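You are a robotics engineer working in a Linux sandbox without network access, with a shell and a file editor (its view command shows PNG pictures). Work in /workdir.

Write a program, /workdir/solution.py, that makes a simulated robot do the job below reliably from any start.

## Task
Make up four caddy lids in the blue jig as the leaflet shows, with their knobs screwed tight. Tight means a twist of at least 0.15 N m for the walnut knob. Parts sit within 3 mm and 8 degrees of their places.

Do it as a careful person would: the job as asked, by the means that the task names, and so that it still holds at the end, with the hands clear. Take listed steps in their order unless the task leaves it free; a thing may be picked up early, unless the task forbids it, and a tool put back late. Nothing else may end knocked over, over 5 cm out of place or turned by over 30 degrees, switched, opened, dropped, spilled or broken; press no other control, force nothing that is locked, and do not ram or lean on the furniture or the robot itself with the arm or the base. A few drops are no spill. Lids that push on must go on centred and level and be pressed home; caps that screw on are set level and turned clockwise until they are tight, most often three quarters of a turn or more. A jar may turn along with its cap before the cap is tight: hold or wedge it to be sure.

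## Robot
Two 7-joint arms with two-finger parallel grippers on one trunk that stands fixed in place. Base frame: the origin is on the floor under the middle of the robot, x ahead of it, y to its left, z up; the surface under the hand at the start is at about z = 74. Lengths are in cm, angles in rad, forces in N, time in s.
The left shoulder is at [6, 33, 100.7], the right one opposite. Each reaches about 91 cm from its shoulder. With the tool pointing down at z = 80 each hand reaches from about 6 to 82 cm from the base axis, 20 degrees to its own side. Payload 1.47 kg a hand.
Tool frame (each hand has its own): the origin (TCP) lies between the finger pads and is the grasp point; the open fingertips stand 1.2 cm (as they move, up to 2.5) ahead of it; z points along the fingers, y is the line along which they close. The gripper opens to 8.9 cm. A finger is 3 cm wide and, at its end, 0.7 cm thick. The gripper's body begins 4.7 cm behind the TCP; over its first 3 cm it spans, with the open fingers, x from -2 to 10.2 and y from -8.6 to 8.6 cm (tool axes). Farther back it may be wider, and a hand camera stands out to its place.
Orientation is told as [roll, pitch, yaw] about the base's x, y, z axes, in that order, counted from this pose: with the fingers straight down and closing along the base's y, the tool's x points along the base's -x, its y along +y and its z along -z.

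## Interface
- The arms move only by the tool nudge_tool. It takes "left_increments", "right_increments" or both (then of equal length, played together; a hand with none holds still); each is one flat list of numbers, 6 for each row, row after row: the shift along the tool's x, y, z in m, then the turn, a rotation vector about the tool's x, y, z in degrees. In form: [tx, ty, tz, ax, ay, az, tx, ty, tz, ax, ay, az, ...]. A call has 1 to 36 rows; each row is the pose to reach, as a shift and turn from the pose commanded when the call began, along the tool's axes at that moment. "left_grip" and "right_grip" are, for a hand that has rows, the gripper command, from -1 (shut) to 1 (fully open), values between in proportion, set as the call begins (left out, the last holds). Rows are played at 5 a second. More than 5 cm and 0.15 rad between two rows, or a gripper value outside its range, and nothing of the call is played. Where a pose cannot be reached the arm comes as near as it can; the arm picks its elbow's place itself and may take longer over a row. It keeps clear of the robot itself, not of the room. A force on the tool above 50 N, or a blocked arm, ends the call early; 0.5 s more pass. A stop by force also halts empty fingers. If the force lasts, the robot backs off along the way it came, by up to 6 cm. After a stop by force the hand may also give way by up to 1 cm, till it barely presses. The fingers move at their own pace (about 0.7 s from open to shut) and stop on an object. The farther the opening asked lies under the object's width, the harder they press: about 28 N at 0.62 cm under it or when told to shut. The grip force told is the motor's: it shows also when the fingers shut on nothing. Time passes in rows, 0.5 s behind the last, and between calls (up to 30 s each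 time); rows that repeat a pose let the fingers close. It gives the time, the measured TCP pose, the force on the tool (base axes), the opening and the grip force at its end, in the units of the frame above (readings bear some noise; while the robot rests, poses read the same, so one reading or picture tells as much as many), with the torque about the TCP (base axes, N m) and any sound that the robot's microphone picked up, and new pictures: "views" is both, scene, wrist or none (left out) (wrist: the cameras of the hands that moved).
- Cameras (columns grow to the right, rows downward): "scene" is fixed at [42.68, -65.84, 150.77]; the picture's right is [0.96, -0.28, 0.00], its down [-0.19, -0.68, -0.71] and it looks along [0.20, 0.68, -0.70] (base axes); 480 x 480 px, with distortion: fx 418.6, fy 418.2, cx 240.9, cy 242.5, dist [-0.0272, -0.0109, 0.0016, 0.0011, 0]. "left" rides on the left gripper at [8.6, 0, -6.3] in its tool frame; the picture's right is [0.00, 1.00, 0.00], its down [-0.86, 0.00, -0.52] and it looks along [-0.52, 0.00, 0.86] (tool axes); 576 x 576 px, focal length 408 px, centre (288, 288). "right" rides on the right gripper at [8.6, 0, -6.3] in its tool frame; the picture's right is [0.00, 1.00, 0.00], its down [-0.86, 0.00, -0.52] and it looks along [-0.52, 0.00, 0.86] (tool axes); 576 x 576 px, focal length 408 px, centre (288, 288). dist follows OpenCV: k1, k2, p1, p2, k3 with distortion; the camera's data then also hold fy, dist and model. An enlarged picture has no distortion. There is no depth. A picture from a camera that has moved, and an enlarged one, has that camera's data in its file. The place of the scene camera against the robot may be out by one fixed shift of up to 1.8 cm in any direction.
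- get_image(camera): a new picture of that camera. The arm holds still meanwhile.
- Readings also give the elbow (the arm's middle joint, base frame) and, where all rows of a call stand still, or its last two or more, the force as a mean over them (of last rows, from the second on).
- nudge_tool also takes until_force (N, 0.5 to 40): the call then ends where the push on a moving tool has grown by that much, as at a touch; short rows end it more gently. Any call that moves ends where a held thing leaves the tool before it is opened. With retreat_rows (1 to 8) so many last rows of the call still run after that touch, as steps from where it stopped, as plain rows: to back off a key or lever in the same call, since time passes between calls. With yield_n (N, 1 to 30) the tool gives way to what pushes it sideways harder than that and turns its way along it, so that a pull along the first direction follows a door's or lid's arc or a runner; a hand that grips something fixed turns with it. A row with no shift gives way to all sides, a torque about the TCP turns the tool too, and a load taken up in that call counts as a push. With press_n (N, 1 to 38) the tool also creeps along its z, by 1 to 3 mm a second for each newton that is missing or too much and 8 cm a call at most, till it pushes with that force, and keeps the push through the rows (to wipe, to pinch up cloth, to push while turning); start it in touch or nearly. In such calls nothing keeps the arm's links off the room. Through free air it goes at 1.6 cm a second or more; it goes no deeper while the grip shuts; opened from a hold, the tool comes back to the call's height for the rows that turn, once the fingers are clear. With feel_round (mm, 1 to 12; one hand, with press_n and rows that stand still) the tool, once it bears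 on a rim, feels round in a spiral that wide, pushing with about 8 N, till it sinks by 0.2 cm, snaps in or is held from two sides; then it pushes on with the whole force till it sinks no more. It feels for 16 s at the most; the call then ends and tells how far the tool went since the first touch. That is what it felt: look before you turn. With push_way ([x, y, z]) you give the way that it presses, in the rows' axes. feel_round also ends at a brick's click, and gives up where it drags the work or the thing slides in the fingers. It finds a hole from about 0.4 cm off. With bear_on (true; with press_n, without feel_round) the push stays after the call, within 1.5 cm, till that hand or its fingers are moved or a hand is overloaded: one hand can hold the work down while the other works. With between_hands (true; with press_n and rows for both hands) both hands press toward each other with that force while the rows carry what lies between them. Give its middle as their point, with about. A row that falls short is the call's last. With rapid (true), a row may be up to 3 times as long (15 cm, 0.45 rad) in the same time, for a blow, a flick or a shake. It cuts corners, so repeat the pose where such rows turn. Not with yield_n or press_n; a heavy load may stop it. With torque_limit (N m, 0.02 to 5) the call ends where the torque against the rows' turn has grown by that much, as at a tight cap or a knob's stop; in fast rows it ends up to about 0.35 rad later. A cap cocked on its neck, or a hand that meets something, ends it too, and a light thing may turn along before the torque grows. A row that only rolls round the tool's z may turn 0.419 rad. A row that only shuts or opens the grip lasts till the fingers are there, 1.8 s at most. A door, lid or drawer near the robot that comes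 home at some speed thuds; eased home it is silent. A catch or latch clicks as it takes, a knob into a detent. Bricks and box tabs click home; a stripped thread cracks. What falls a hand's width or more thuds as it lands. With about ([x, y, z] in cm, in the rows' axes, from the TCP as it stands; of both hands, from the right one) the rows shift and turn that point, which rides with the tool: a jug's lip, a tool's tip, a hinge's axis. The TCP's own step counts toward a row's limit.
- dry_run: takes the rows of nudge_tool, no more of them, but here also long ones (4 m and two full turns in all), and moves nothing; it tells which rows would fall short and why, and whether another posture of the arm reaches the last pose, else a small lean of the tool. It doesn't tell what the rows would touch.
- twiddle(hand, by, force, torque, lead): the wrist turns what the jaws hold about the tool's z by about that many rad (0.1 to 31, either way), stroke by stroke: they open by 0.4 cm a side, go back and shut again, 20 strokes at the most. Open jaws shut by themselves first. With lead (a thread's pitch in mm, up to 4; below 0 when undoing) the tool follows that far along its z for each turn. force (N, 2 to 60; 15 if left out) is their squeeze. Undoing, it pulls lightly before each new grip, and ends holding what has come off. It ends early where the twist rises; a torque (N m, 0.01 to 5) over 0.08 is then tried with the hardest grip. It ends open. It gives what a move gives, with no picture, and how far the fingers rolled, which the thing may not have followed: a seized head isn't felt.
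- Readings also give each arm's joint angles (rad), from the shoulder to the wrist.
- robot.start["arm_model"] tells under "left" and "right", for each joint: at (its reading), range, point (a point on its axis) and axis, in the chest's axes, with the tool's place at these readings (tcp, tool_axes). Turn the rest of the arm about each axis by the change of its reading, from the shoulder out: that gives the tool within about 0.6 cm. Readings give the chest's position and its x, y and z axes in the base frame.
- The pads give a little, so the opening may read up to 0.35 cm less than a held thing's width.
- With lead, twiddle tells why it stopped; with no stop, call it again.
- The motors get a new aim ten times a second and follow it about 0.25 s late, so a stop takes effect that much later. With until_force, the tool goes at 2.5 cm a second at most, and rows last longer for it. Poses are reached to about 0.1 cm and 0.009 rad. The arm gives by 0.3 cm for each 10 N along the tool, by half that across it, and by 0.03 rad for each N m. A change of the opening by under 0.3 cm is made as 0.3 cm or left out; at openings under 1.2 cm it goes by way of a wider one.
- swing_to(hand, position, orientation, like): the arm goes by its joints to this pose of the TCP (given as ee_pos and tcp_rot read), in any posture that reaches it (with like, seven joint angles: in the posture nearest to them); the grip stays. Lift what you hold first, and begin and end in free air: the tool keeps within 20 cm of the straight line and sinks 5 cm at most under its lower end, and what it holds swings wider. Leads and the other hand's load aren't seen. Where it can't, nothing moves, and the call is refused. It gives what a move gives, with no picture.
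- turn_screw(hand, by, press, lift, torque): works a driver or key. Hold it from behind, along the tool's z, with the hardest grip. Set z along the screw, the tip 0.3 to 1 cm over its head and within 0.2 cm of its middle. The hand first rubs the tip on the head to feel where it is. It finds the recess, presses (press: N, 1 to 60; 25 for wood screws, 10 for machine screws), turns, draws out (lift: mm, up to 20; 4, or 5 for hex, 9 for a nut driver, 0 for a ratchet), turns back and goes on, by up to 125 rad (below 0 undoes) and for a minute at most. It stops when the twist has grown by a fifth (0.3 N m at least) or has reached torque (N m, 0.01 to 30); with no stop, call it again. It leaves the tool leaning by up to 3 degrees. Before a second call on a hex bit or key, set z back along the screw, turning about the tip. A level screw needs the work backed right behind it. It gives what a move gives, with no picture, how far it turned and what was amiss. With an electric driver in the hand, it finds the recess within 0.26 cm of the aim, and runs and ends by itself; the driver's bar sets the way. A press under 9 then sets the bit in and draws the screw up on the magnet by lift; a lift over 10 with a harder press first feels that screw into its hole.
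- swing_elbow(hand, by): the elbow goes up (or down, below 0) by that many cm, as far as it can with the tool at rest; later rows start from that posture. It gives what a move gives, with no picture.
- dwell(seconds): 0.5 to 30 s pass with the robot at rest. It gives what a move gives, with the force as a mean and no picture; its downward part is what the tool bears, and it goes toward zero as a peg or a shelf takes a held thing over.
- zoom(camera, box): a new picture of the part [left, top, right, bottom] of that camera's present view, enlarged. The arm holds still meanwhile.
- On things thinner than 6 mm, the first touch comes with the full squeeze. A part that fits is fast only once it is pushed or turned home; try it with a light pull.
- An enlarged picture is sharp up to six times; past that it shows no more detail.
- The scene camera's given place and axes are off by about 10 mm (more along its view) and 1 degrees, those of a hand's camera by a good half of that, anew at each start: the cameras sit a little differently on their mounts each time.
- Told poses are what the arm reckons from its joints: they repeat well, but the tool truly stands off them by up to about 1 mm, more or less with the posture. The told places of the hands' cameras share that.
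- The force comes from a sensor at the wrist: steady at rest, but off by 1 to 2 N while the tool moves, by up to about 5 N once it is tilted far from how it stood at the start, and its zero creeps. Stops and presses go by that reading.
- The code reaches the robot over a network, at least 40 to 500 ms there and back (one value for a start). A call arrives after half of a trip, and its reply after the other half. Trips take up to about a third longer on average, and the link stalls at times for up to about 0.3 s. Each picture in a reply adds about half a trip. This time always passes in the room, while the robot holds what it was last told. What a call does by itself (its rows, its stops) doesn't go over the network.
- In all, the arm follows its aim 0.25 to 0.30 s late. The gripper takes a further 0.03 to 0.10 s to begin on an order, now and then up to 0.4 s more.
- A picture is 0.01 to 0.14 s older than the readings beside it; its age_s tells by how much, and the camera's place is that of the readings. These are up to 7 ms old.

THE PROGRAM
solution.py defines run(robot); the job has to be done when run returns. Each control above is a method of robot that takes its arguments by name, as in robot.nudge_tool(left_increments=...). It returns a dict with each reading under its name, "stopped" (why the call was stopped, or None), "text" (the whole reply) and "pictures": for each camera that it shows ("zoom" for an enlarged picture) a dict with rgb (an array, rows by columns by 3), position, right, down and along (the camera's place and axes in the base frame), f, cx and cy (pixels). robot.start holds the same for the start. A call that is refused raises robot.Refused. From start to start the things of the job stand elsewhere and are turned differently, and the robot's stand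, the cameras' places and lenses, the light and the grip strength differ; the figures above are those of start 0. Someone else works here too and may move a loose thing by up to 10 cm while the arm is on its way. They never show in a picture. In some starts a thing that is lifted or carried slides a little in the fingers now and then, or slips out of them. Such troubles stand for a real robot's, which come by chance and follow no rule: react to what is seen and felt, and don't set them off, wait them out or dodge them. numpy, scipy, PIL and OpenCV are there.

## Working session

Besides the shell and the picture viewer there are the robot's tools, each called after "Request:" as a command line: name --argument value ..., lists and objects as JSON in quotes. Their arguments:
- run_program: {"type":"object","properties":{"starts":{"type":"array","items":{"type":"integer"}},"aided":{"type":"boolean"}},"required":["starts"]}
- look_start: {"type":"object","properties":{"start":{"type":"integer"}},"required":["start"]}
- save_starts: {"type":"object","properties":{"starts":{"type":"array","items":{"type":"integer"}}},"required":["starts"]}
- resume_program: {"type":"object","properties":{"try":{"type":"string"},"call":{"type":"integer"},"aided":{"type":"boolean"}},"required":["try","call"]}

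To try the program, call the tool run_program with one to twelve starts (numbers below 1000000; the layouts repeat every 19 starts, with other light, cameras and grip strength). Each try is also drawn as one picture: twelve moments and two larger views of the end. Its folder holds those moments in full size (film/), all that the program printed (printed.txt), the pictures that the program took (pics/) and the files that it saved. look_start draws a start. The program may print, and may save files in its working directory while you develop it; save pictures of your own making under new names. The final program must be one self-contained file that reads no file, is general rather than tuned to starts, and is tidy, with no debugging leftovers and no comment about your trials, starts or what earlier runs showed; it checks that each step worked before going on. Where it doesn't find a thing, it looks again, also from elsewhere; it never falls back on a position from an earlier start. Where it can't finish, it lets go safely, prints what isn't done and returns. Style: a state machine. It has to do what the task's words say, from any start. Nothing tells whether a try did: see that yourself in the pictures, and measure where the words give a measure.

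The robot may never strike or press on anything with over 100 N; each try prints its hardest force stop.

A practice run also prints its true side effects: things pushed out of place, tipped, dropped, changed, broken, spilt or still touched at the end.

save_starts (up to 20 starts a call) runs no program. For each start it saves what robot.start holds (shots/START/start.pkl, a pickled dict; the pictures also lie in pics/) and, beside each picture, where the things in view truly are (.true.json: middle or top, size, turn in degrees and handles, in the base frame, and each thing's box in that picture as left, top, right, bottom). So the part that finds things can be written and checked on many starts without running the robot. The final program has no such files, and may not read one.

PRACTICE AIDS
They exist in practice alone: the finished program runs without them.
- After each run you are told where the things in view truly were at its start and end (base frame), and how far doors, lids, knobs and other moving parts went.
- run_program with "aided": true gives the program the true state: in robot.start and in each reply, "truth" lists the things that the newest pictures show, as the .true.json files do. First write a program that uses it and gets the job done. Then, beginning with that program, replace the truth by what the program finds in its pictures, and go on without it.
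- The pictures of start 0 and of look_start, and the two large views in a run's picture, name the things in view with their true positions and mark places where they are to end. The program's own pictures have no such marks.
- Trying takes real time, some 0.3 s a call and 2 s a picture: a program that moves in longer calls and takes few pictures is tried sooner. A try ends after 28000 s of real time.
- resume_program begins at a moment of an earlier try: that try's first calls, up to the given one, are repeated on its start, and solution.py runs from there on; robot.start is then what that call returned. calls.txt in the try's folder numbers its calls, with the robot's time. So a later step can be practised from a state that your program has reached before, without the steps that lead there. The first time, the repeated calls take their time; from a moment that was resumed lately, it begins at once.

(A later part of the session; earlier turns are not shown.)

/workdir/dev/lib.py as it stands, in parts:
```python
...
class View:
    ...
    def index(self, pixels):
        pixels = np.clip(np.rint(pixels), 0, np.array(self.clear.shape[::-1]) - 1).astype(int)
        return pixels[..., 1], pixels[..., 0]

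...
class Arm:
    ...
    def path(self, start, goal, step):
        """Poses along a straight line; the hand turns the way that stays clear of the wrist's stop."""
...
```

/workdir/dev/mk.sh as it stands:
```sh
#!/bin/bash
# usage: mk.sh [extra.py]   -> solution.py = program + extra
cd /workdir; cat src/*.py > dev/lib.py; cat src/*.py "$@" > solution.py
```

View /workdir/tmp/a.png

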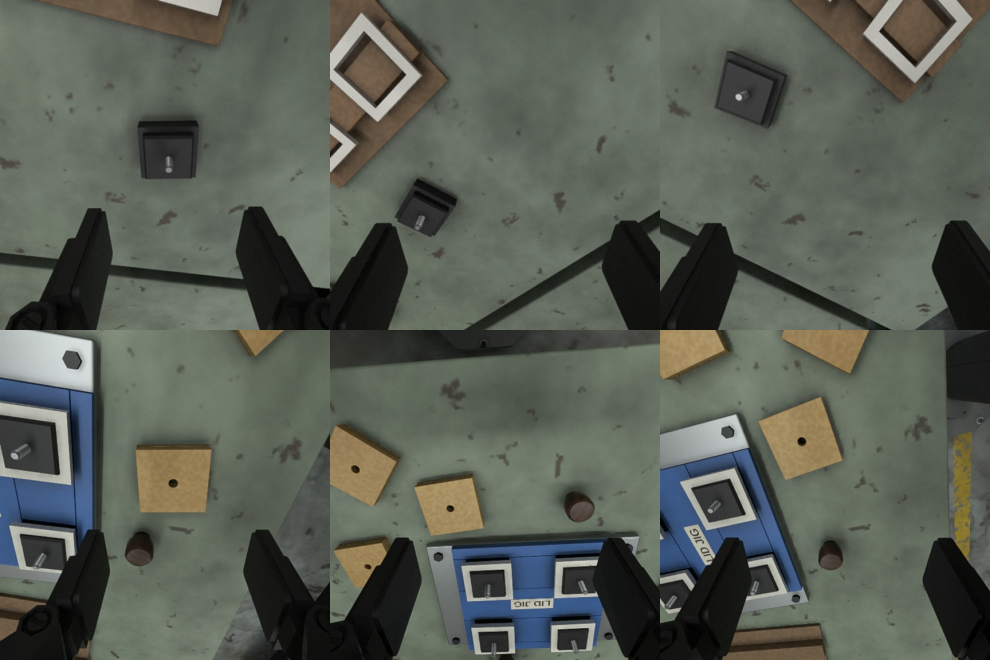

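Request:
run_program --starts '[2024,2025,2026,2027,2028,2029,2030,55555,123456,345678,777001,912345]'

```text
start 2024: the program ran to its end; ended at 1087 s after 577 calls; force stops 0; side effects: none; picture: runs/025_start2024/film.png
truly, at the start (base frame, cm): lid core middle [47.8, -1.1, 75.8], turned -97.0 degrees; lid seal middle [61.7, 28.0, 75.7], turned -80.0 degrees; bamboo top middle [58.0, -17.6, 74.6], turned -179.0 degrees; lid core middle [78.3, 1.0, 75.8], turned 88.0 degrees; lid seal middle [63.2, 19.2, 75.7], turned -80.0 degrees; bamboo top middle [46.1, -24.9, 74.6], turned 98.0 degrees; lid core middle [80.2, 17.0, 75.8], turned -66.0 degrees; lid seal middle [69.5, 29.4, 75.7], turned -80.0 degrees; bamboo top middle [79.4, -8.0, 74.6], turned -167.0 degrees; lid core middle [52.7, 25.0, 75.8], turned 4.0 degrees; lid seal middle [71.1, 20.6, 75.7], turned -80.0 degrees; bamboo top middle [66.9, -26.0, 74.6], turned -37.0 degrees; walnut knob middle [48.7, -16.0, 75.3], turned 136.0 degrees; walnut knob middle [49.3, -9.7, 75.3], turned -108.0 degrees; walnut knob middle [59.8, -30.8, 75.3], turned -111.0 degrees; walnut knob middle [56.5, -38.8, 75.3], turned -176.0 degrees
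truly, at the end (base frame, cm): lid core middle [67.8, -3.8, 76.6], turned -91.0 degrees; bamboo top middle [58.2, -3.8, 77.3], turned 178.0 degrees; bamboo top middle [67.8, -3.8, 77.3], turned 87.0 degrees; lid core middle [58.3, 5.8, 76.6], turned -90.0 degrees; bamboo top middle [67.8, 5.8, 77.3], turned 179.0 degrees; bamboo top middle [58.3, 5.8, 77.3], turned -2.0 degrees; walnut knob middle [67.8, 5.8, 79.2], turned 57.0 degrees
carry: the top is not in the right hand
carry: the right hand was stopped in row 7 (right hand): the held thing left the tool; the commanded pose is now the measured one
All four lids are made up and tight.
The knob of lid 1 bore 0.210 N m.
The knob of lid 2 bore 0.190 N m.
The knob of lid 3 bore 0.195 N m.
The knob of lid 4 bore 0.230 N m.

start 2025: the program ran to its end; ended at 1087 s after 509 calls; force stops 0; side effects: none; picture: runs/025_start2025/film.png
truly, at the start (base frame, cm): lid core middle [42.2, -2.8, 75.8], turned -96.0 degrees; lid seal middle [61.5, 13.6, 75.7], turned -98.0 degrees; bamboo top middle [53.2, -44.7, 74.6], turned -176.0 degrees; lid core middle [51.0, 23.0, 75.8], turned -130.0 degrees; lid seal middle [60.2, 4.6, 75.7], turned -98.0 degrees; bamboo top middle [55.7, -35.9, 74.6], turned -159.0 degrees; lid core middle [51.2, 13.5, 75.8], turned 166.0 degrees; lid seal middle [69.4, 12.4, 75.7], turned -98.0 degrees; bamboo top middle [73.3, -50.9, 74.6], turned 57.0 degrees; lid core middle [69.7, 28.3, 75.8], turned 125.0 degrees; lid seal middle [68.1, 3.5, 75.7], turned -98.0 degrees; bamboo top middle [61.1, -57.7, 74.6], turned -2.0 degrees; walnut knob middle [75.9, -15.0, 75.3], turned -37.0 degrees; walnut knob middle [41.4, -10.6, 75.3], turned 141.0 degrees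; walnut knob middle [43.6, -21.7, 75.3], turned 61.0 degrees; walnut knob middle [46.5, -49.1, 75.3], turned -118.0 degrees
truly, at the end (base frame, cm): lid core middle [62.8, -9.2, 76.6], turned -91.0 degrees; lid seal middle [53.2, -9.2, 76.4], turned -93.0 degrees; bamboo top middle [62.8, -9.2, 77.3], turned 178.0 degrees; lid core middle [53.2, -9.2, 76.6], turned -91.0 degrees; lid seal middle [62.8, -18.8, 76.4], turned -91.0 degrees; bamboo top middle [62.7, -18.8, 77.3], turned 179.0 degrees; lid core middle [62.8, -18.8, 76.6], turned -180.0 degrees; lid seal middle [62.8, -9.2, 76.4], turned -92.0 degrees; lid core middle [53.2, -18.8, 76.6], turned 89.0 degrees; lid seal middle [53.2, -18.8, 76.4], turned -92.0 degrees; walnut knob middle [62.8, -18.8, 79.2], turned 163.0 degrees; walnut knob middle [62.8, -9.2, 79.2], turned -59.0 degrees; tea brick middle [54.0, 73.0, 74.9], turned -89.0 degrees
All four lids are made up and tight.
The knob of lid 1 bore 0.207 N m.
The knob of lid 2 bore 0.193 N m.
The knob of lid 3 bore 0.207 N m.
The knob of lid 4 bore 0.190 N m.

start 2026: the program ran to its end; ended at 925 s after 504 calls; force stops 0; side effects: none; picture: runs/025_start2026/film.png
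truly, at the start (base frame, cm): lid core middle [38.8, -14.6, 75.8], turned 130.0 degrees; lid seal middle [58.5, 18.0, 75.7], turned -71.0 degrees; bamboo top middle [40.4, -46.3, 74.6], turned 117.0 degrees; lid core middle [72.2, -6.4, 75.8], turned 127.0 degrees; lid seal middle [61.4, 9.5, 75.7], turned -71.0 degrees; bamboo top middle [64.6, -52.3, 74.6], turned -81.0 degrees; lid core middle [44.5, 3.2, 75.8], turned 91.0 degrees; lid seal middle [66.0, 20.6, 75.7], turned -71.0 degrees; bamboo top middle [63.0, -33.4, 74.6], turned -40.0 degrees; lid core middle [57.6, 34.5, 75.8], turned 173.0 degrees; lid seal middle [69.0, 12.1, 75.7], turned -71.0 degrees; bamboo top middle [51.2, -34.7, 74.6], turned 56.0 degrees; walnut knob middle [45.8, -10.1, 75.3], turned -69.0 degrees; walnut knob middle [44.8, -22.4, 75.3], turned 113.0 degrees; walnut knob middle [42.4, -31.7, 75.3], turned 12.0 degrees; seal board middle [63.7, 15.0, 74.7], turned -71.0 degrees
truly, at the end (base frame, cm): lid core middle [62.8, -9.2, 76.6], turned 89.0 degrees; lid seal middle [53.2, -9.2, 76.4], turned -92.0 degrees; bamboo top middle [53.2, -9.2, 77.3], turned 88.0 degrees; lid core middle [62.8, -18.8, 76.6], turned 89.0 degrees; lid seal middle [62.8, -18.9, 76.4], turned -91.0 degrees; bamboo top middle [53.2, -18.8, 77.3], turned -92.0 degrees; lid core middle [53.2, -18.8, 76.6], turned 89.0 degrees; lid seal middle [62.8, -9.2, 76.4], turned -92.0 degrees; bamboo top middle [62.8, -18.9, 77.3], turned -2.0 degrees; lid core middle [53.2, -9.2, 76.6], turned 179.0 degrees; lid seal middle [53.2, -18.8, 76.4], turned -92.0 degrees; bamboo top middle [62.8, -9.2, 77.3], turned 88.0 degrees; walnut knob middle [53.2, -18.8, 79.2], turned -87.0 degrees; walnut knob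 middle [53.2, -9.2, 79.2], turned 91.0 degrees; walnut knob middle [62.8, -9.2, 79.2], turned -85.0 degrees; walnut knob middle [62.8, -18.8, 79.2], turned 178.0 degrees
All four lids are made up and tight.
The knob of lid 1 bore 0.200 N m.
The knob of lid 2 bore 0.204 N m.
The knob of lid 3 bore 0.203 N m.
The knob of lid 4 bore 0.214 N m.

start 2027: the program ran to its end; ended at 1146 s after 550 calls; force stops 0; side effects: none; picture: runs/025_start2027/film.png
truly, at the start (base frame, cm): lid core middle [55.2, 17.3, 75.8], turned -63.0 degrees; lid seal middle [67.1, 27.5, 75.7], turned -107.0 degrees; bamboo top middle [47.0, -22.9, 74.6], turned -151.0 degrees; lid core middle [51.6, 28.1, 75.8], turned -43.0 degrees; lid seal middle [64.5, 18.9, 75.7], turned -107.0 degrees; bamboo top middle [75.5, -6.7, 74.6], turned 8.0 degrees; lid core middle [47.8, 4.7, 75.8], turned 161.0 degrees; lid seal middle [74.8, 25.2, 75.7], turned -107.0 degrees; bamboo top middle [45.8, -5.3, 74.6], turned 85.0 degrees; lid core middle [47.9, 48.1, 75.8], turned 1.0 degrees; lid seal middle [72.2, 16.6, 75.7], turned -107.0 degrees; bamboo top middle [67.0, -25.7, 74.6], turned -131.0 degrees; walnut knob middle [75.5, -14.7, 75.3], turned -106.0 degrees; walnut knob middle [54.1, -39.0, 75.3], turned 12.0 degrees; walnut knob middle [49.6, -35.2, 75.3], turned -8.0 degrees; walnut knob middle [68.8, -33.5, 75.3], turned -140.0 degrees
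truly, at the end (base frame, cm): lid core middle [58.2, 0.8, 76.6], turned -91.0 degrees; lid seal middle [67.8, 0.7, 76.4], turned -90.0 degrees; bamboo top middle [58.2, -8.8, 77.3], turned 179.0 degrees; lid core middle [67.8, 0.8, 76.6], turned 0.0 degrees; lid seal middle [58.2, 0.8, 76.4], turned -92.0 degrees; bamboo top middle [67.8, 0.8, 77.3], turned -1.0 degrees; lid core middle [67.8, -8.8, 76.6], turned 179.0 degrees; lid seal middle [58.2, -8.8, 76.4], turned -91.0 degrees; bamboo top middle [67.8, -8.8, 77.3], turned 88.0 degrees; lid core middle [58.2, -8.8, 76.6], turned 0.0 degrees; lid seal middle [67.8, -8.8, 76.4], turned -92.0 degrees; bamboo top middle [58.2, 0.8, 77.3], turned -93.0 degrees; walnut knob middle [67.8, 0.8, 79.2], turned 146.0 degrees; walnut knob middle [58.2, -8.8, 79.2], turned -166.0 degrees; walnut knob middle [58.2, 0.8, 79.2], turned 159.0 degrees; walnut knob middle [67.8, -8.8, 79.2], turned 18.0 degrees
take: the knob is not in the right hand
All four lids are made up and tight.
The knob of lid 1 bore 0.194 N m.
The knob of lid 2 bore 0.213 N m.
The knob of lid 3 bore 0.216 N m.
The knob of lid 4 bore 0.193 N m.

start 2028: the program ran to its end; ended at 990 s after 556 calls; force stops 0; side effects: none; picture: runs/025_start2028/film.png
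truly, at the start (base frame, cm): lid core middle [64.2, 32.7, 75.8], turned 88.0 degrees; lid seal middle [51.0, 23.3, 75.7], turned -93.0 degrees; bamboo top middle [40.8, -40.6, 74.6], turned -176.0 degrees; lid core middle [37.4, 20.2, 75.8], turned 132.0 degrees; lid seal middle [50.6, 14.3, 75.7], turned -93.0 degrees; bamboo top middle [45.5, -29.7, 74.6], turned -100.0 degrees; lid core middle [36.0, 0.3, 75.8], turned 28.0 degrees; lid seal middle [59.0, 22.9, 75.7], turned -93.0 degrees; bamboo top middle [55.3, -36.4, 74.6], turned -70.0 degrees; lid core middle [35.5, 28.5, 75.8], turned -104.0 degrees; lid seal middle [58.6, 13.9, 75.7], turned -93.0 degrees; bamboo top middle [37.4, -14.4, 74.6], turned 29.0 degrees; walnut knob middle [74.0, -46.9, 75.3], turned -86.0 degrees; walnut knob middle [63.2, -5.1, 75.3], turned -93.0 degrees; walnut knob middle [31.1, -39.4, 75.3], turned -132.0 degrees; walnut knob middle [60.0, -29.6, 75.3], turned 74.0 degrees
truly, at the end (base frame, cm): lid core middle [57.8, -4.2, 76.6], turned 90.0 degrees; bamboo top middle [57.7, -4.2, 77.3], turned 180.0 degrees; lid core middle [48.2, -4.2, 76.6], turned 89.0 degrees; bamboo top middle [57.8, -13.8, 77.3], turned -93.0 degrees; lid core middle [57.8, -13.8, 76.6], turned -1.0 degrees; bamboo top middle [48.2, -4.2, 77.3], turned -92.0 degrees; lid core middle [48.2, -13.9, 76.6], turned -90.0 degrees; bamboo top middle [48.2, -13.9, 77.3], turned -1.0 degrees; walnut knob middle [48.2, -13.9, 79.2], turned 78.0 degrees; walnut knob middle [57.8, -13.8, 79.2], turned 95.0 degrees; walnut knob middle [48.2, -4.2, 79.2], turned 23.0 degrees; walnut knob middle [57.8, -4.2, 79.2], turned -119.0 degrees
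All four lids are made up and tight.
The knob of lid 1 bore 0.195 N m.
The knob of lid 2 bore 0.210 N m.
The knob of lid 3 bore 0.211 N m.
The knob of lid 4 bore 0.203 N m.

start 2029: the program ran to its end; ended at 885 s after 507 calls; force stops 0; side effects: none; picture: runs/025_start2029/film.png
truly, at the start (base frame, cm): lid core middle [46.8, 4.4, 75.8], turned 127.0 degrees; lid seal middle [59.5, 29.2, 75.7], turned -94.0 degrees; bamboo top middle [76.9, 11.5, 74.6], turned -95.0 degrees; lid core middle [44.3, 14.9, 75.8], turned -134.0 degrees; lid seal middle [58.9, 20.2, 75.7], turned -94.0 degrees; bamboo top middle [55.4, -32.3, 74.6], turned -149.0 degrees; lid core middle [47.0, 24.3, 75.8], turned 175.0 degrees; lid seal middle [67.5, 28.7, 75.7], turned -94.0 degrees; bamboo top middle [77.4, -10.5, 74.6], turned 148.0 degrees; lid core middle [56.2, 40.6, 75.8], turned -79.0 degrees; lid seal middle [66.9, 19.7, 75.7], turned -94.0 degrees; bamboo top middle [80.9, -31.1, 74.6], turned 63.0 degrees; walnut knob middle [49.0, -14.1, 75.3], turned -46.0 degrees; walnut knob middle [65.5, -25.8, 75.3], turned -133.0 degrees; walnut knob middle [59.4, -21.3, 75.3], turned 52.0 degrees; walnut knob middle [48.3, -2.2, 75.3], turned 173.0 degrees
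truly, at the end (base frame, cm): lid core middle [67.8, -3.8, 76.6], turned 90.0 degrees; bamboo top middle [67.8, 5.8, 77.3], turned -93.0 degrees; lid core middle [67.8, 5.8, 76.6], turned -91.0 degrees; lid seal middle [58.2, -3.8, 76.4], turned -91.0 degrees; bamboo top middle [67.9, -3.9, 77.3], turned 179.0 degrees; lid core middle [58.2, -3.8, 76.6], turned 179.0 degrees; lid seal middle [67.9, -3.8, 76.4], turned -91.0 degrees; bamboo top middle [58.2, -3.9, 77.3], turned 178.0 degrees; lid core middle [58.2, 5.8, 76.6], turned -91.0 degrees; bamboo top middle [58.2, 5.8, 77.3], turned 88.0 degrees; walnut knob middle [67.8, -3.8, 79.2], turned 121.0 degrees; walnut knob middle [58.2, -3.8, 79.2], turned 34.0 degrees; walnut knob middle [58.2, 5.8, 79.2], turned -157.0 degrees; walnut knob middle [67.8, 5.8, 79.2], turned -29.0 degrees
All four lids are made up and tight.
The knob of lid 1 bore 0.197 N m.
The knob of lid 2 bore 0.212 N m.
The knob of lid 3 bore 0.219 N m.
The knob of lid 4 bore 0.195 N m.

start 2030: the program ran to its end; ended at 1094 s after 561 calls; force stops 0; side effects: none; picture: runs/025_start2030/film.png
truly, at the start (base frame, cm): lid core middle [54.3, 24.0, 75.8], turned -99.0 degrees; lid seal middle [70.3, 35.7, 75.7], turned -104.0 degrees; bamboo top middle [69.6, -27.5, 74.6], turned -65.0 degrees; lid core middle [73.0, 50.2, 75.8], turned -160.0 degrees; lid seal middle [68.1, 26.9, 75.7], turned -104.0 degrees; bamboo top middle [66.8, -18.3, 74.6], turned -13.0 degrees; lid core middle [55.2, 50.8, 75.8], turned -140.0 degrees; lid seal middle [78.0, 33.7, 75.7], turned -104.0 degrees; bamboo top middle [56.9, -14.3, 74.6], turned 121.0 degrees; lid core middle [49.5, 37.3, 75.8], turned 146.0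 degrees; lid seal middle [75.8, 25.0, 75.7], turned -104.0 degrees; bamboo top middle [84.9, -32.6, 74.6], turned -19.0 degrees; walnut knob middle [54.0, 16.9, 75.3], turned 25.0 degrees; walnut knob middle [46.7, -27.7, 75.3], turned 107.0 degrees; walnut knob middle [58.4, -22.8, 75.3], turned -32.0 degrees; walnut knob middle [75.6, -11.6, 75.3], turned 83.0 degrees
truly, at the end (base frame, cm): lid core middle [72.8, 1.2, 76.6], turned -90.0 degrees; bamboo top middle [63.2, 10.8, 77.3], turned -92.0 degrees; lid core middle [72.8, 10.8, 76.6], turned -180.0 degrees; lid seal middle [63.2, 1.2, 76.4], turned -92.0 degrees; bamboo top middle [63.2, 1.2, 77.3], turned -2.0 degrees; lid core middle [63.2, 1.2, 76.6], turned 179.0 degrees; bamboo top middle [72.8, 10.8, 77.3], turned 88.0 degrees; lid core middle [63.2, 10.8, 76.6], turned 179.0 degrees; bamboo top middle [72.7, 1.2, 77.3], turned -2.0 degrees; walnut knob middle [72.8, 10.8, 79.2], turned -173.0 degrees; walnut knob middle [63.2, 1.2, 79.2], turned -85.0 degrees; walnut knob middle [63.2, 10.8, 79.2], turned 128.0 degrees; walnut knob middle [72.8, 1.2, 79.2], turned -114.0 degrees
All four lids are made up and tight.
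The knob of lid 1 bore 0.197 N m.
The knob of lid 2 bore 0.200 N m.
The knob of lid 3 bore 0.202 N m.
The knob of lid 4 bore 0.191 N m.

start 55555: the program ran to its end; ended at 1106 s after 629 calls; force stops 0; side effects: none; picture: runs/025_start55555/film.png
truly, at the start (base frame, cm): lid core middle [37.4, 17.1, 75.8], turned -62.0 degrees; lid seal middle [49.5, 18.2, 75.7], turned -77.0 degrees; bamboo top middle [43.0, -41.1, 74.6], turned 71.0 degrees; lid core middle [71.0, -11.5, 75.8], turned 69.0 degrees; lid seal middle [51.5, 9.4, 75.7], turned -77.0 degrees; bamboo top middle [48.5, -55.6, 74.6], turned -18.0 degrees; lid core middle [43.5, 31.1, 75.8], turned 19.0 degrees; lid seal middle [57.3, 20.0, 75.7], turned -77.0 degrees; bamboo top middle [63.4, -35.4, 74.6], turned 116.0 degrees; lid core middle [59.2, 39.0, 75.8], turned 92.0 degrees; lid seal middle [59.3, 11.2, 75.7], turned -77.0 degrees; bamboo top middle [55.3, -44.7, 74.6], turned -69.0 degrees; walnut knob middle [36.9, -14.0, 75.3], turned -20.0 degrees; walnut knob middle [73.8, -49.0, 75.3], turned -127.0 degrees; walnut knob middle [72.2, -21.6, 75.3], turned -28.0 degrees; walnut knob middle [48.0, -25.1, 75.3], turned -121.0 degrees
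truly, at the end (base frame, cm): lid core middle [62.8, -4.2, 76.6], turned -91.0 degrees; lid seal middle [53.2, -13.8, 76.4], turned -93.0 degrees; bamboo top middle [62.8, -4.2, 77.3], turned 87.0 degrees; lid core middle [62.8, -13.8, 76.6], turned -1.0 degrees; lid seal middle [53.2, -4.2, 76.4], turned -92.0 degrees; bamboo top middle [53.2, -13.8, 77.3], turned -2.0 degrees; lid core middle [53.2, -4.2, 76.6], turned -1.0 degrees; lid seal middle [62.8, -4.2, 76.4], turned -92.0 degrees; bamboo top middle [53.2, -4.2, 77.3], turned 87.0 degrees; lid core middle [53.2, -13.8, 76.6], turned 89.0 degrees; lid seal middle [62.8, -13.8, 76.4], turned -2.0 degrees; walnut knob middle [62.8, -4.2, 79.2], turned 138.0 degrees; walnut knob middle [53.2, -13.8, 79.2], turned 63.0 degrees; walnut knob middle [53.2, -4.2, 79.2], turned 133.0 degrees; walnut knob middle [62.8, -13.8, 79.2], turned 43.0 degrees
take: the knob is not in the right hand
All four lids are made up and tight.
The knob of lid 1 bore 0.211 N m.
The knob of lid 2 bore 0.197 N m.
The knob of lid 3 bore 0.212 N m.
The knob of lid 4 bore 0.196 N m.

start 123456: the program ran to its end; ended at 1120 s after 540 calls; force stops 0; side effects: none; picture: runs/025_start123456/film.png
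truly, at the start (base frame, cm): lid core middle [55.2, 17.3, 75.8], turned -63.0 degrees; lid seal middle [67.1, 27.5, 75.7], turned -107.0 degrees; bamboo top middle [47.0, -22.9, 74.6], turned -151.0 degrees; lid core middle [51.6, 28.1, 75.8], turned -43.0 degrees; lid seal middle [64.5, 18.9, 75.7], turned -107.0 degrees; bamboo top middle [75.5, -6.7, 74.6], turned 8.0 degrees; lid core middle [47.8, 4.7, 75.8], turned 161.0 degrees; lid seal middle [74.8, 25.2, 75.7], turned -107.0 degrees; bamboo top middle [45.8, -5.3, 74.6], turned 85.0 degrees; lid core middle [47.9, 48.1, 75.8], turned 1.0 degrees; lid seal middle [72.2, 16.6, 75.7], turned -107.0 degrees; bamboo top middle [67.0, -25.7, 74.6], turned -131.0 degrees; walnut knob middle [75.5, -14.7, 75.3], turned -106.0 degrees; walnut knob middle [68.8, -33.5, 75.3], turned -140.0 degrees; leaflet middle [90.8, -5.6, 87.3], turned -91.0 degrees; seal board middle [69.6, 22.1, 74.7], turned -107.0 degrees
truly, at the end (base frame, cm): lid core middle [67.8, 0.8, 76.6], turned -91.0 degrees; lid seal middle [67.8, 0.8, 76.4], turned -93.0 degrees; bamboo top middle [58.2, -8.8, 77.3], turned 178.0 degrees; lid core middle [58.2, -8.8, 76.6], turned -1.0 degrees; lid seal middle [58.2, 0.8, 76.4], turned -92.0 degrees; bamboo top middle [67.8, 0.8, 77.3], turned -3.0 degrees; lid core middle [67.8, -8.8, 76.6], turned 179.0 degrees; lid seal middle [58.2, -8.8, 76.4], turned -92.0 degrees; bamboo top middle [67.8, -8.8, 77.3], turned 88.0 degrees; lid core middle [58.2, 0.8, 76.6], turned -1.0 degrees; lid seal middle [67.8, -8.8, 76.4], turned -92.0 degrees; bamboo top middle [58.2, 0.8, 77.3], turned -92.0 degrees; walnut knob middle [67.8, 0.8, 79.2], turned 124.0 degrees; walnut knob middle [58.2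, 0.8, 79.2], turned -158.0 degrees; walnut knob middle [67.8, -8.8, 79.2], turned 147.0 degrees; walnut knob middle [58.2, -8.8, 79.2], turned 28.0 degrees
take: the knob is not in the right hand
All four lids are made up and tight.
The knob of lid 1 bore 0.208 N m.
The knob of lid 2 bore 0.203 N m.
The knob of lid 3 bore 0.213 N m.
The knob of lid 4 bore 0.200 N m.

start 345678: the program ran to its end; ended at 1158 s after 522 calls; force stops 0; side effects: none; picture: runs/025_start345678/film.png
truly, at the start (base frame, cm): lid core middle [42.2, -2.8, 75.8], turned -96.0 degrees; lid seal middle [61.5, 13.6, 75.7], turned -98.0 degrees; bamboo top middle [53.2, -44.7, 74.6], turned -176.0 degrees; lid core middle [51.0, 23.0, 75.8], turned -130.0 degrees; lid seal middle [60.2, 4.6, 75.7], turned -98.0 degrees; bamboo top middle [55.7, -35.9, 74.6], turned -159.0 degrees; lid core middle [51.2, 13.5, 75.8], turned 166.0 degrees; lid seal middle [69.4, 12.5, 75.7], turned -98.0 degrees; bamboo top middle [73.3, -50.9, 74.6], turned 57.0 degrees; lid core middle [69.7, 28.3, 75.8], turned 125.0 degrees; lid seal middle [68.1, 3.5, 75.7], turned -98.0 degrees; bamboo top middle [61.1, -57.7, 74.6], turned -2.0 degrees; walnut knob middle [75.9, -15.0, 75.3], turned -37.0 degrees; walnut knob middle [41.4, -10.6, 75.3], turned 141.0 degrees; walnut knob middle [43.6, -21.7, 75.3], turned 61.0 degrees; walnut knob middle [46.5, -49.1, 75.3], turned -118.0 degrees
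truly, at the end (base frame, cm): lid core middle [62.8, -9.2, 76.6], turned -91.0 degrees; lid seal middle [62.8, -9.2, 76.4], turned -92.0 degrees; bamboo top middle [62.8, -9.2, 77.3], turned 178.0 degrees; lid core middle [53.2, -9.2, 76.6], turned -91.0 degrees; lid seal middle [62.8, -18.8, 76.4], turned 178.0 degrees; bamboo top middle [62.8, -18.8, 77.3], turned 178.0 degrees; lid core middle [62.8, -18.8, 76.6], turned 179.0 degrees; lid seal middle [53.2, -9.2, 76.4], turned -92.0 degrees; bamboo top middle [53.3, -18.9, 77.3], turned 89.0 degrees; lid core middle [53.2, -18.8, 76.6], turned 90.0 degrees; lid seal middle [53.3, -18.8, 76.4], turned -91.0 degrees; bamboo top middle [53.2, -9.2, 77.3], turned -2.0 degrees; walnut knob middle [62.8, -18.8, 79.2], turned 105.0 degrees; walnut knob middle [62.8, -9.2, 79.2], turned -57.0 degrees; walnut knob middle [53.2, -18.8, 79.2], turned -142.0 degrees; walnut knob middle [53.2, -9.2, 79.2], turned 42.0 degrees
All four lids are made up and tight.
The knob of lid 1 bore 0.191 N m.
The knob of lid 2 bore 0.203 N m.
The knob of lid 3 bore 0.215 N m.
The knob of lid 4 bore 0.207 N m.

start 777001: the program ran to its end; ended at 1020 s after 522 calls; force stops 0; side effects: none; picture: runs/025_start777001/film.png
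truly, at the start (base frame, cm): lid core middle [46.8, 4.4, 75.8], turned 127.0 degrees; lid seal middle [59.5, 29.2, 75.7], turned -94.0 degrees; bamboo top middle [76.9, 11.5, 74.6], turned -95.0 degrees; lid core middle [44.3, 14.9, 75.8], turned -134.0 degrees; lid seal middle [58.9, 20.2, 75.7], turned -94.0 degrees; bamboo top middle [55.4, -32.3, 74.6], turned -149.0 degrees; lid core middle [47.0, 24.3, 75.8], turned 175.0 degrees; lid seal middle [67.5, 28.7, 75.7], turned -94.0 degrees; bamboo top middle [77.4, -10.5, 74.6], turned 148.0 degrees; lid core middle [56.2, 40.6, 75.8], turned -79.0 degrees; lid seal middle [66.9, 19.7, 75.7], turned -94.0 degrees; bamboo top middle [80.9, -31.1, 74.6], turned 63.0 degrees; walnut knob middle [49.0, -14.1, 75.3], turned -46.0 degrees; walnut knob middle [65.5, -25.8, 75.3], turned -133.0 degrees; walnut knob middle [59.4, -21.3, 75.3], turned 52.0 degrees; walnut knob middle [48.3, -2.2, 75.3], turned 173.0 degrees
truly, at the end (base frame, cm): lid core middle [67.8, -3.8, 76.6], turned 89.0 degrees; lid seal middle [58.2, 5.8, 76.4], turned -92.0 degrees; bamboo top middle [67.8, 5.8, 77.3], turned -91.0 degrees; lid core middle [67.8, 5.8, 76.6], turned -90.0 degrees; bamboo top middle [67.8, -3.8, 77.3], turned 178.0 degrees; lid core middle [58.2, -3.8, 76.6], turned 180.0 degrees; bamboo top middle [58.3, -3.8, 77.3], turned 179.0 degrees; lid core middle [58.2, 5.8, 76.6], turned -91.0 degrees; bamboo top middle [58.2, 5.8, 77.3], turned 87.0 degrees; walnut knob middle [58.2, -3.8, 79.2], turned 120.0 degrees; walnut knob middle [67.8, -3.8, 79.2], turned 71.0 degrees; walnut knob middle [58.2, 5.8, 79.2], turned -146.0 degrees; walnut knob middle [67.8, 5.8, 79.2], turned -21.0 degrees
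carry: the knob is not in the right hand
All four lids are made up and tight.
The knob of lid 1 bore 0.192 N m.
The knob of lid 2 bore 0.197 N m.
The knob of lid 3 bore 0.202 N m.
The knob of lid 4 bore 0.210 N m.

start 912345: the program ran to its end; ended at 862 s after 489 calls; force stops 0; side effects: none; picture: runs/025_start912345/film.png
truly, at the start (base frame, cm): lid core middle [47.9, 3.0, 75.8], turned -135.0 degrees; lid seal middle [64.1, 33.2, 75.7], turned -92.0 degrees; bamboo top middle [82.0, -30.2, 74.6], turned -172.0 degrees; lid core middle [62.6, 45.0, 75.8], turned 101.0 degrees; lid seal middle [63.7, 24.2, 75.7], turned -92.0 degrees; bamboo top middle [44.8, -21.4, 74.6], turned 120.0 degrees; lid core middle [45.5, 20.9, 75.8], turned -144.0 degrees; lid seal middle [72.0, 32.9, 75.7], turned -92.0 degrees; bamboo top middle [62.9, -41.8, 74.6], turned 91.0 degrees; lid core middle [51.1, 35.1, 75.8], turned -10.0 degrees; lid seal middle [71.7, 23.9, 75.7], turned -92.0 degrees; bamboo top middle [69.5, -19.1, 74.6], turned -123.0 degrees; walnut knob middle [55.0, 21.9, 75.3], turned -165.0 degrees; walnut knob middle [53.0, -19.0, 75.3], turned -36.0 degrees; walnut knob middle [70.1, -32.6, 75.3], turned 36.0 degrees; walnut knob middle [77.9, -15.9, 75.3], turned -175.0 degrees
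truly, at the end (base frame, cm): lid seal middle [64.1, 33.2, 75.7], turned -92.0 degrees; bamboo top middle [82.0, -30.2, 74.6], turned -172.0 degrees; lid seal middle [57.2, -5.2, 77.0], turned -75.0 degrees; bamboo top middle [44.8, -21.4, 74.6], turned 120.0 degrees; lid seal middle [46.4, 1.5, 74.2], turned 180.0 degrees; bamboo top middle [62.9, -41.8, 74.6], turned 91.0 degrees; lid core middle [58.2, -3.9, 76.6], turned 0.0 degrees; bamboo top middle [69.5, -19.1, 74.6], turned -123.0 degrees; walnut knob middle [70.1, -32.6, 75.3], turned 36.0 degrees; walnut knob middle [77.9, -15.9, 75.3], turned -175.0 degrees
take: the core is not in the left hand
carry: the left hand was stopped in row 10 (left hand): the held thing left the tool; the commanded pose is now the measured one
retry: the seal does not go in
Not done: seal of lid 1, top of lid 1, knob of lid 1, seal of lid 2, top of lid 2, knob of lid 2, top of lid 3, knob of lid 3, core of lid 4, seal of lid 4, top of lid 4, knob of lid 4
```

```bash
cd /workdir; cp solution.py tmp/final_v6.py; d=runs/025_start912345; cat $d/printed.txt | cut -c1-200; awk '{printf "%s:%s:%s ",$1,int($2),substr($4,1,3)}' $d/calls.txt | tr ' ' '\n' | grep get | tr '\n' ' ' | sed 's/:get//g'; echo; ls $d/pics/*.png | wc -l
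```

```text
take: the core is not in the left hand
carry: the left hand was stopped in row 10 (left hand): the held thing left the tool; the commanded pose is now the measured one
retry: the seal does not go in
Not done: seal of lid 1, top of lid 1, knob of lid 1, seal of lid 2, top of lid 2, knob of lid 2, top of lid 3, knob of lid 3, core of lid 4, seal of lid 4, top of lid 4, knob of lid 4
8:14 11:17 14:21 17:25 20:29 26:38 29:42 34:51 37:54 40:57 43:61 46:65 52:76 55:80 58:86 65:98 70:109 73:115 81:128 84:131 87:135 90:138 93:168 100:180 105:191 108:197 115:208 120:218 125:229 132:241 137:251 142:261 149:272 154:282 157:286 168:303 171:306 174:310 177:313 182:326 185:329 188:333 191:336 194:342 197:347 200:351 203:354 206:367 209:372 212:375 215:379 218:382 221:387 224:390 229:398 232:401 235:405 238:409 241:414 246:423 249:427 252:430 255:434 258:443 261:446 264:451 267:454 270:458 273:461 278:471 281:475 284:478 287:482 290:485 293:506 296:509 299:512 302:516 305:523 308:527 311:531 314:537 321:549 327:557 333:564 339:573 347:587 350:590 353:594 356:597 359:604 362:608 365:611 368:615 373:634 376:639 379:642 382:645 388:667 391:672 394:677 397:681 400:684 403:689 406:693 411:703 414:706 417:711 420:714 423:720 428:729 431:732 434:737 437:742 440:745 443:749 446:752 449:759 452:762 455:766 458:769 461:801 464:805 467:811 470:817 473:822 478:835 481:841 484:849 487:855 
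133
```

View /workdir/runs/025_start912345/film.png

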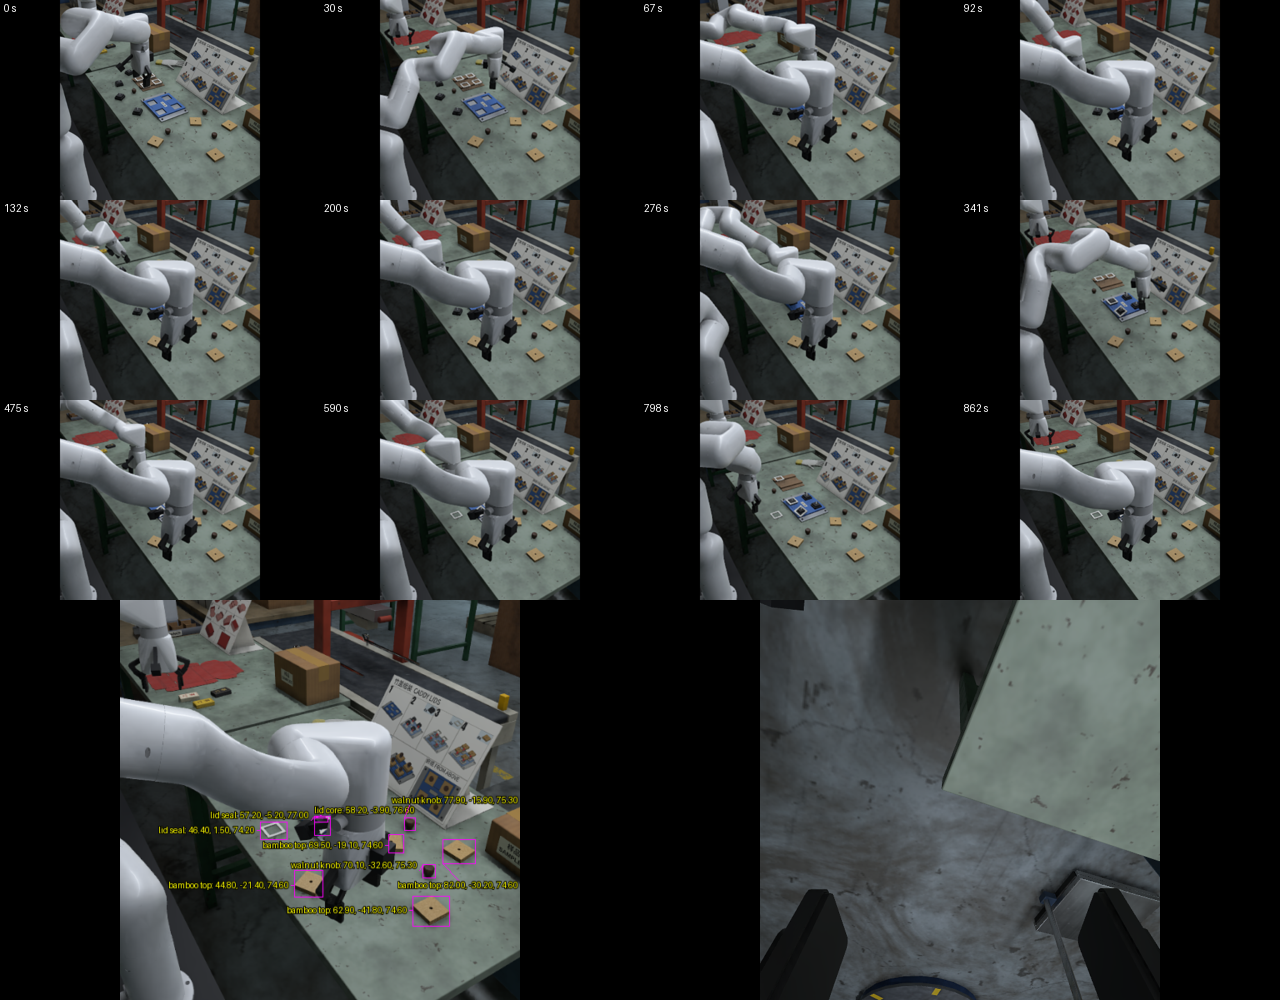

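```bash
cd /workdir; cat > dev/ppic.py <<'EOF'
import glob,cv2,numpy as np,os,sys
d='/workdir/runs/'+sys.argv[1]; size=int(sys.argv[3]) if len(sys.argv)>3 else 380
calls=[int(l.split()[0]) for l in open(d+'/calls.txt') if 'get_image' in l]
f=sorted((x for x in glob.glob(d+'/pics/*.png') if not os.path.basename(x).startswith('000')),key=lambda x:int(os.path.basename(x).split('_')[0]))
ims=[]
for c in map(int,sys.argv[2].split(',')):
    im=cv2.resize(cv2.imread(f[calls.index(c)]),(size,size),interpolation=cv2.INTER_AREA); cv2.putText(im,str(c),(4,18),0,.6,(0,255,255),2); ims.append(im)
ims+=[ims[0]*0]*(-len(ims)%4)
cv2.imwrite('/workdir/tmp/a.png',np.vstack([np.hstack(ims[i:i+4]) for i in range(0,len(ims),4)]))
EOF
python dev/ppic.py 025_start912345 168,171,174,177,182,185,321,327,347,350,353,356; dev/mk.sh dev/wrap.py
```

```text
(no output)
```

View /workdir/tmp/a.png

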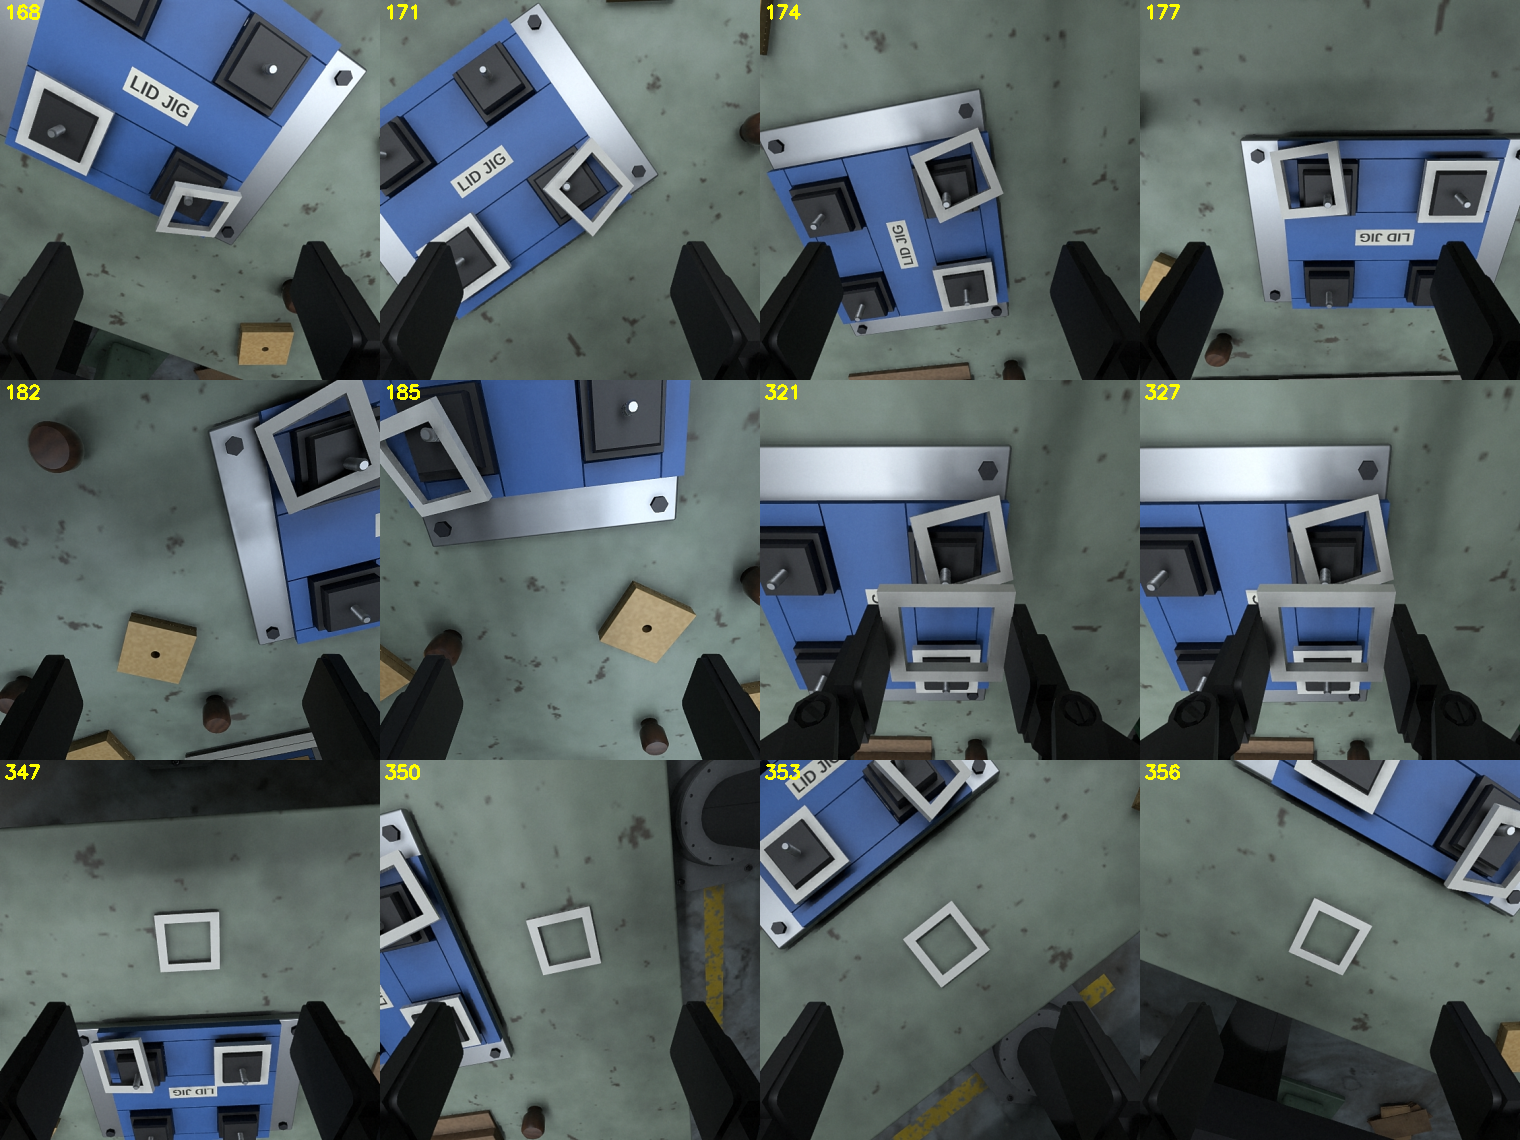

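Request:
run_program --starts '[912345]'

```text
start 912345: the program ran to its end; ended at 1447 s after 777 calls; force stops 0; side effects: none; picture: runs/026_start912345/film.png
truly, at the start (base frame, cm): lid core middle [47.9, 3.0, 75.8], turned -135.0 degrees; lid seal middle [64.1, 33.2, 75.7], turned -92.0 degrees; bamboo top middle [82.0, -30.2, 74.6], turned -172.0 degrees; lid core middle [62.6, 45.0, 75.8], turned 101.0 degrees; lid seal middle [63.7, 24.2, 75.7], turned -92.0 degrees; bamboo top middle [44.8, -21.4, 74.6], turned 120.0 degrees; lid core middle [45.5, 20.9, 75.8], turned -144.0 degrees; lid seal middle [72.0, 32.9, 75.7], turned -92.0 degrees; bamboo top middle [62.9, -41.8, 74.6], turned 91.0 degrees; lid core middle [51.1, 35.1, 75.8], turned -10.0 degrees; lid seal middle [71.7, 23.9, 75.7], turned -92.0 degrees; bamboo top middle [69.5, -19.1, 74.6], turned -123.0 degrees; walnut knob middle [55.0, 21.9, 75.3], turned -165.0 degrees; walnut knob middle [53.0, -19.0, 75.3], turned -36.0 degrees; walnut knob middle [70.1, -32.6, 75.3], turned 36.0 degrees; walnut knob middle [77.9, -15.9, 75.3], turned -175.0 degrees
truly, at the end (base frame, cm): lid core middle [67.8, -3.8, 76.6], turned -91.0 degrees; bamboo top middle [67.7, 5.7, 77.3], turned 179.0 degrees; lid seal middle [58.2, -3.8, 76.4], turned -90.0 degrees; bamboo top middle [58.2, 5.8, 77.3], turned 89.0 degrees; lid seal middle [67.8, -3.8, 76.4], turned -92.0 degrees; bamboo top middle [58.1, -3.8, 77.3], turned 89.0 degrees; lid core middle [58.2, -3.9, 76.6], turned 0.0 degrees; bamboo top middle [67.8, -3.8, 77.3], turned -92.0 degrees; walnut knob middle [67.8, 5.7, 79.2], turned -7.0 degrees; walnut knob middle [67.8, -3.8, 79.2], turned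 106.0 degrees; walnut knob middle [58.2, 5.8, 79.2], turned -163.0 degrees
take: the core is not in the left hand
align: the core does not lie properly in the fingers
carry: the right hand was stopped in row 10 (right hand): the held thing left the tool; the commanded pose is now the measured one
All four lids are made up and tight.
The knob of lid 1 bore 0.210 N m.
The knob of lid 2 bore 0.202 N m.
The knob of lid 3 bore 0.199 N m.
The knob of lid 4 bore 0.195 N m.
sim 1447 s, real 1432 s, 777 calls, runs/026_start912345
```

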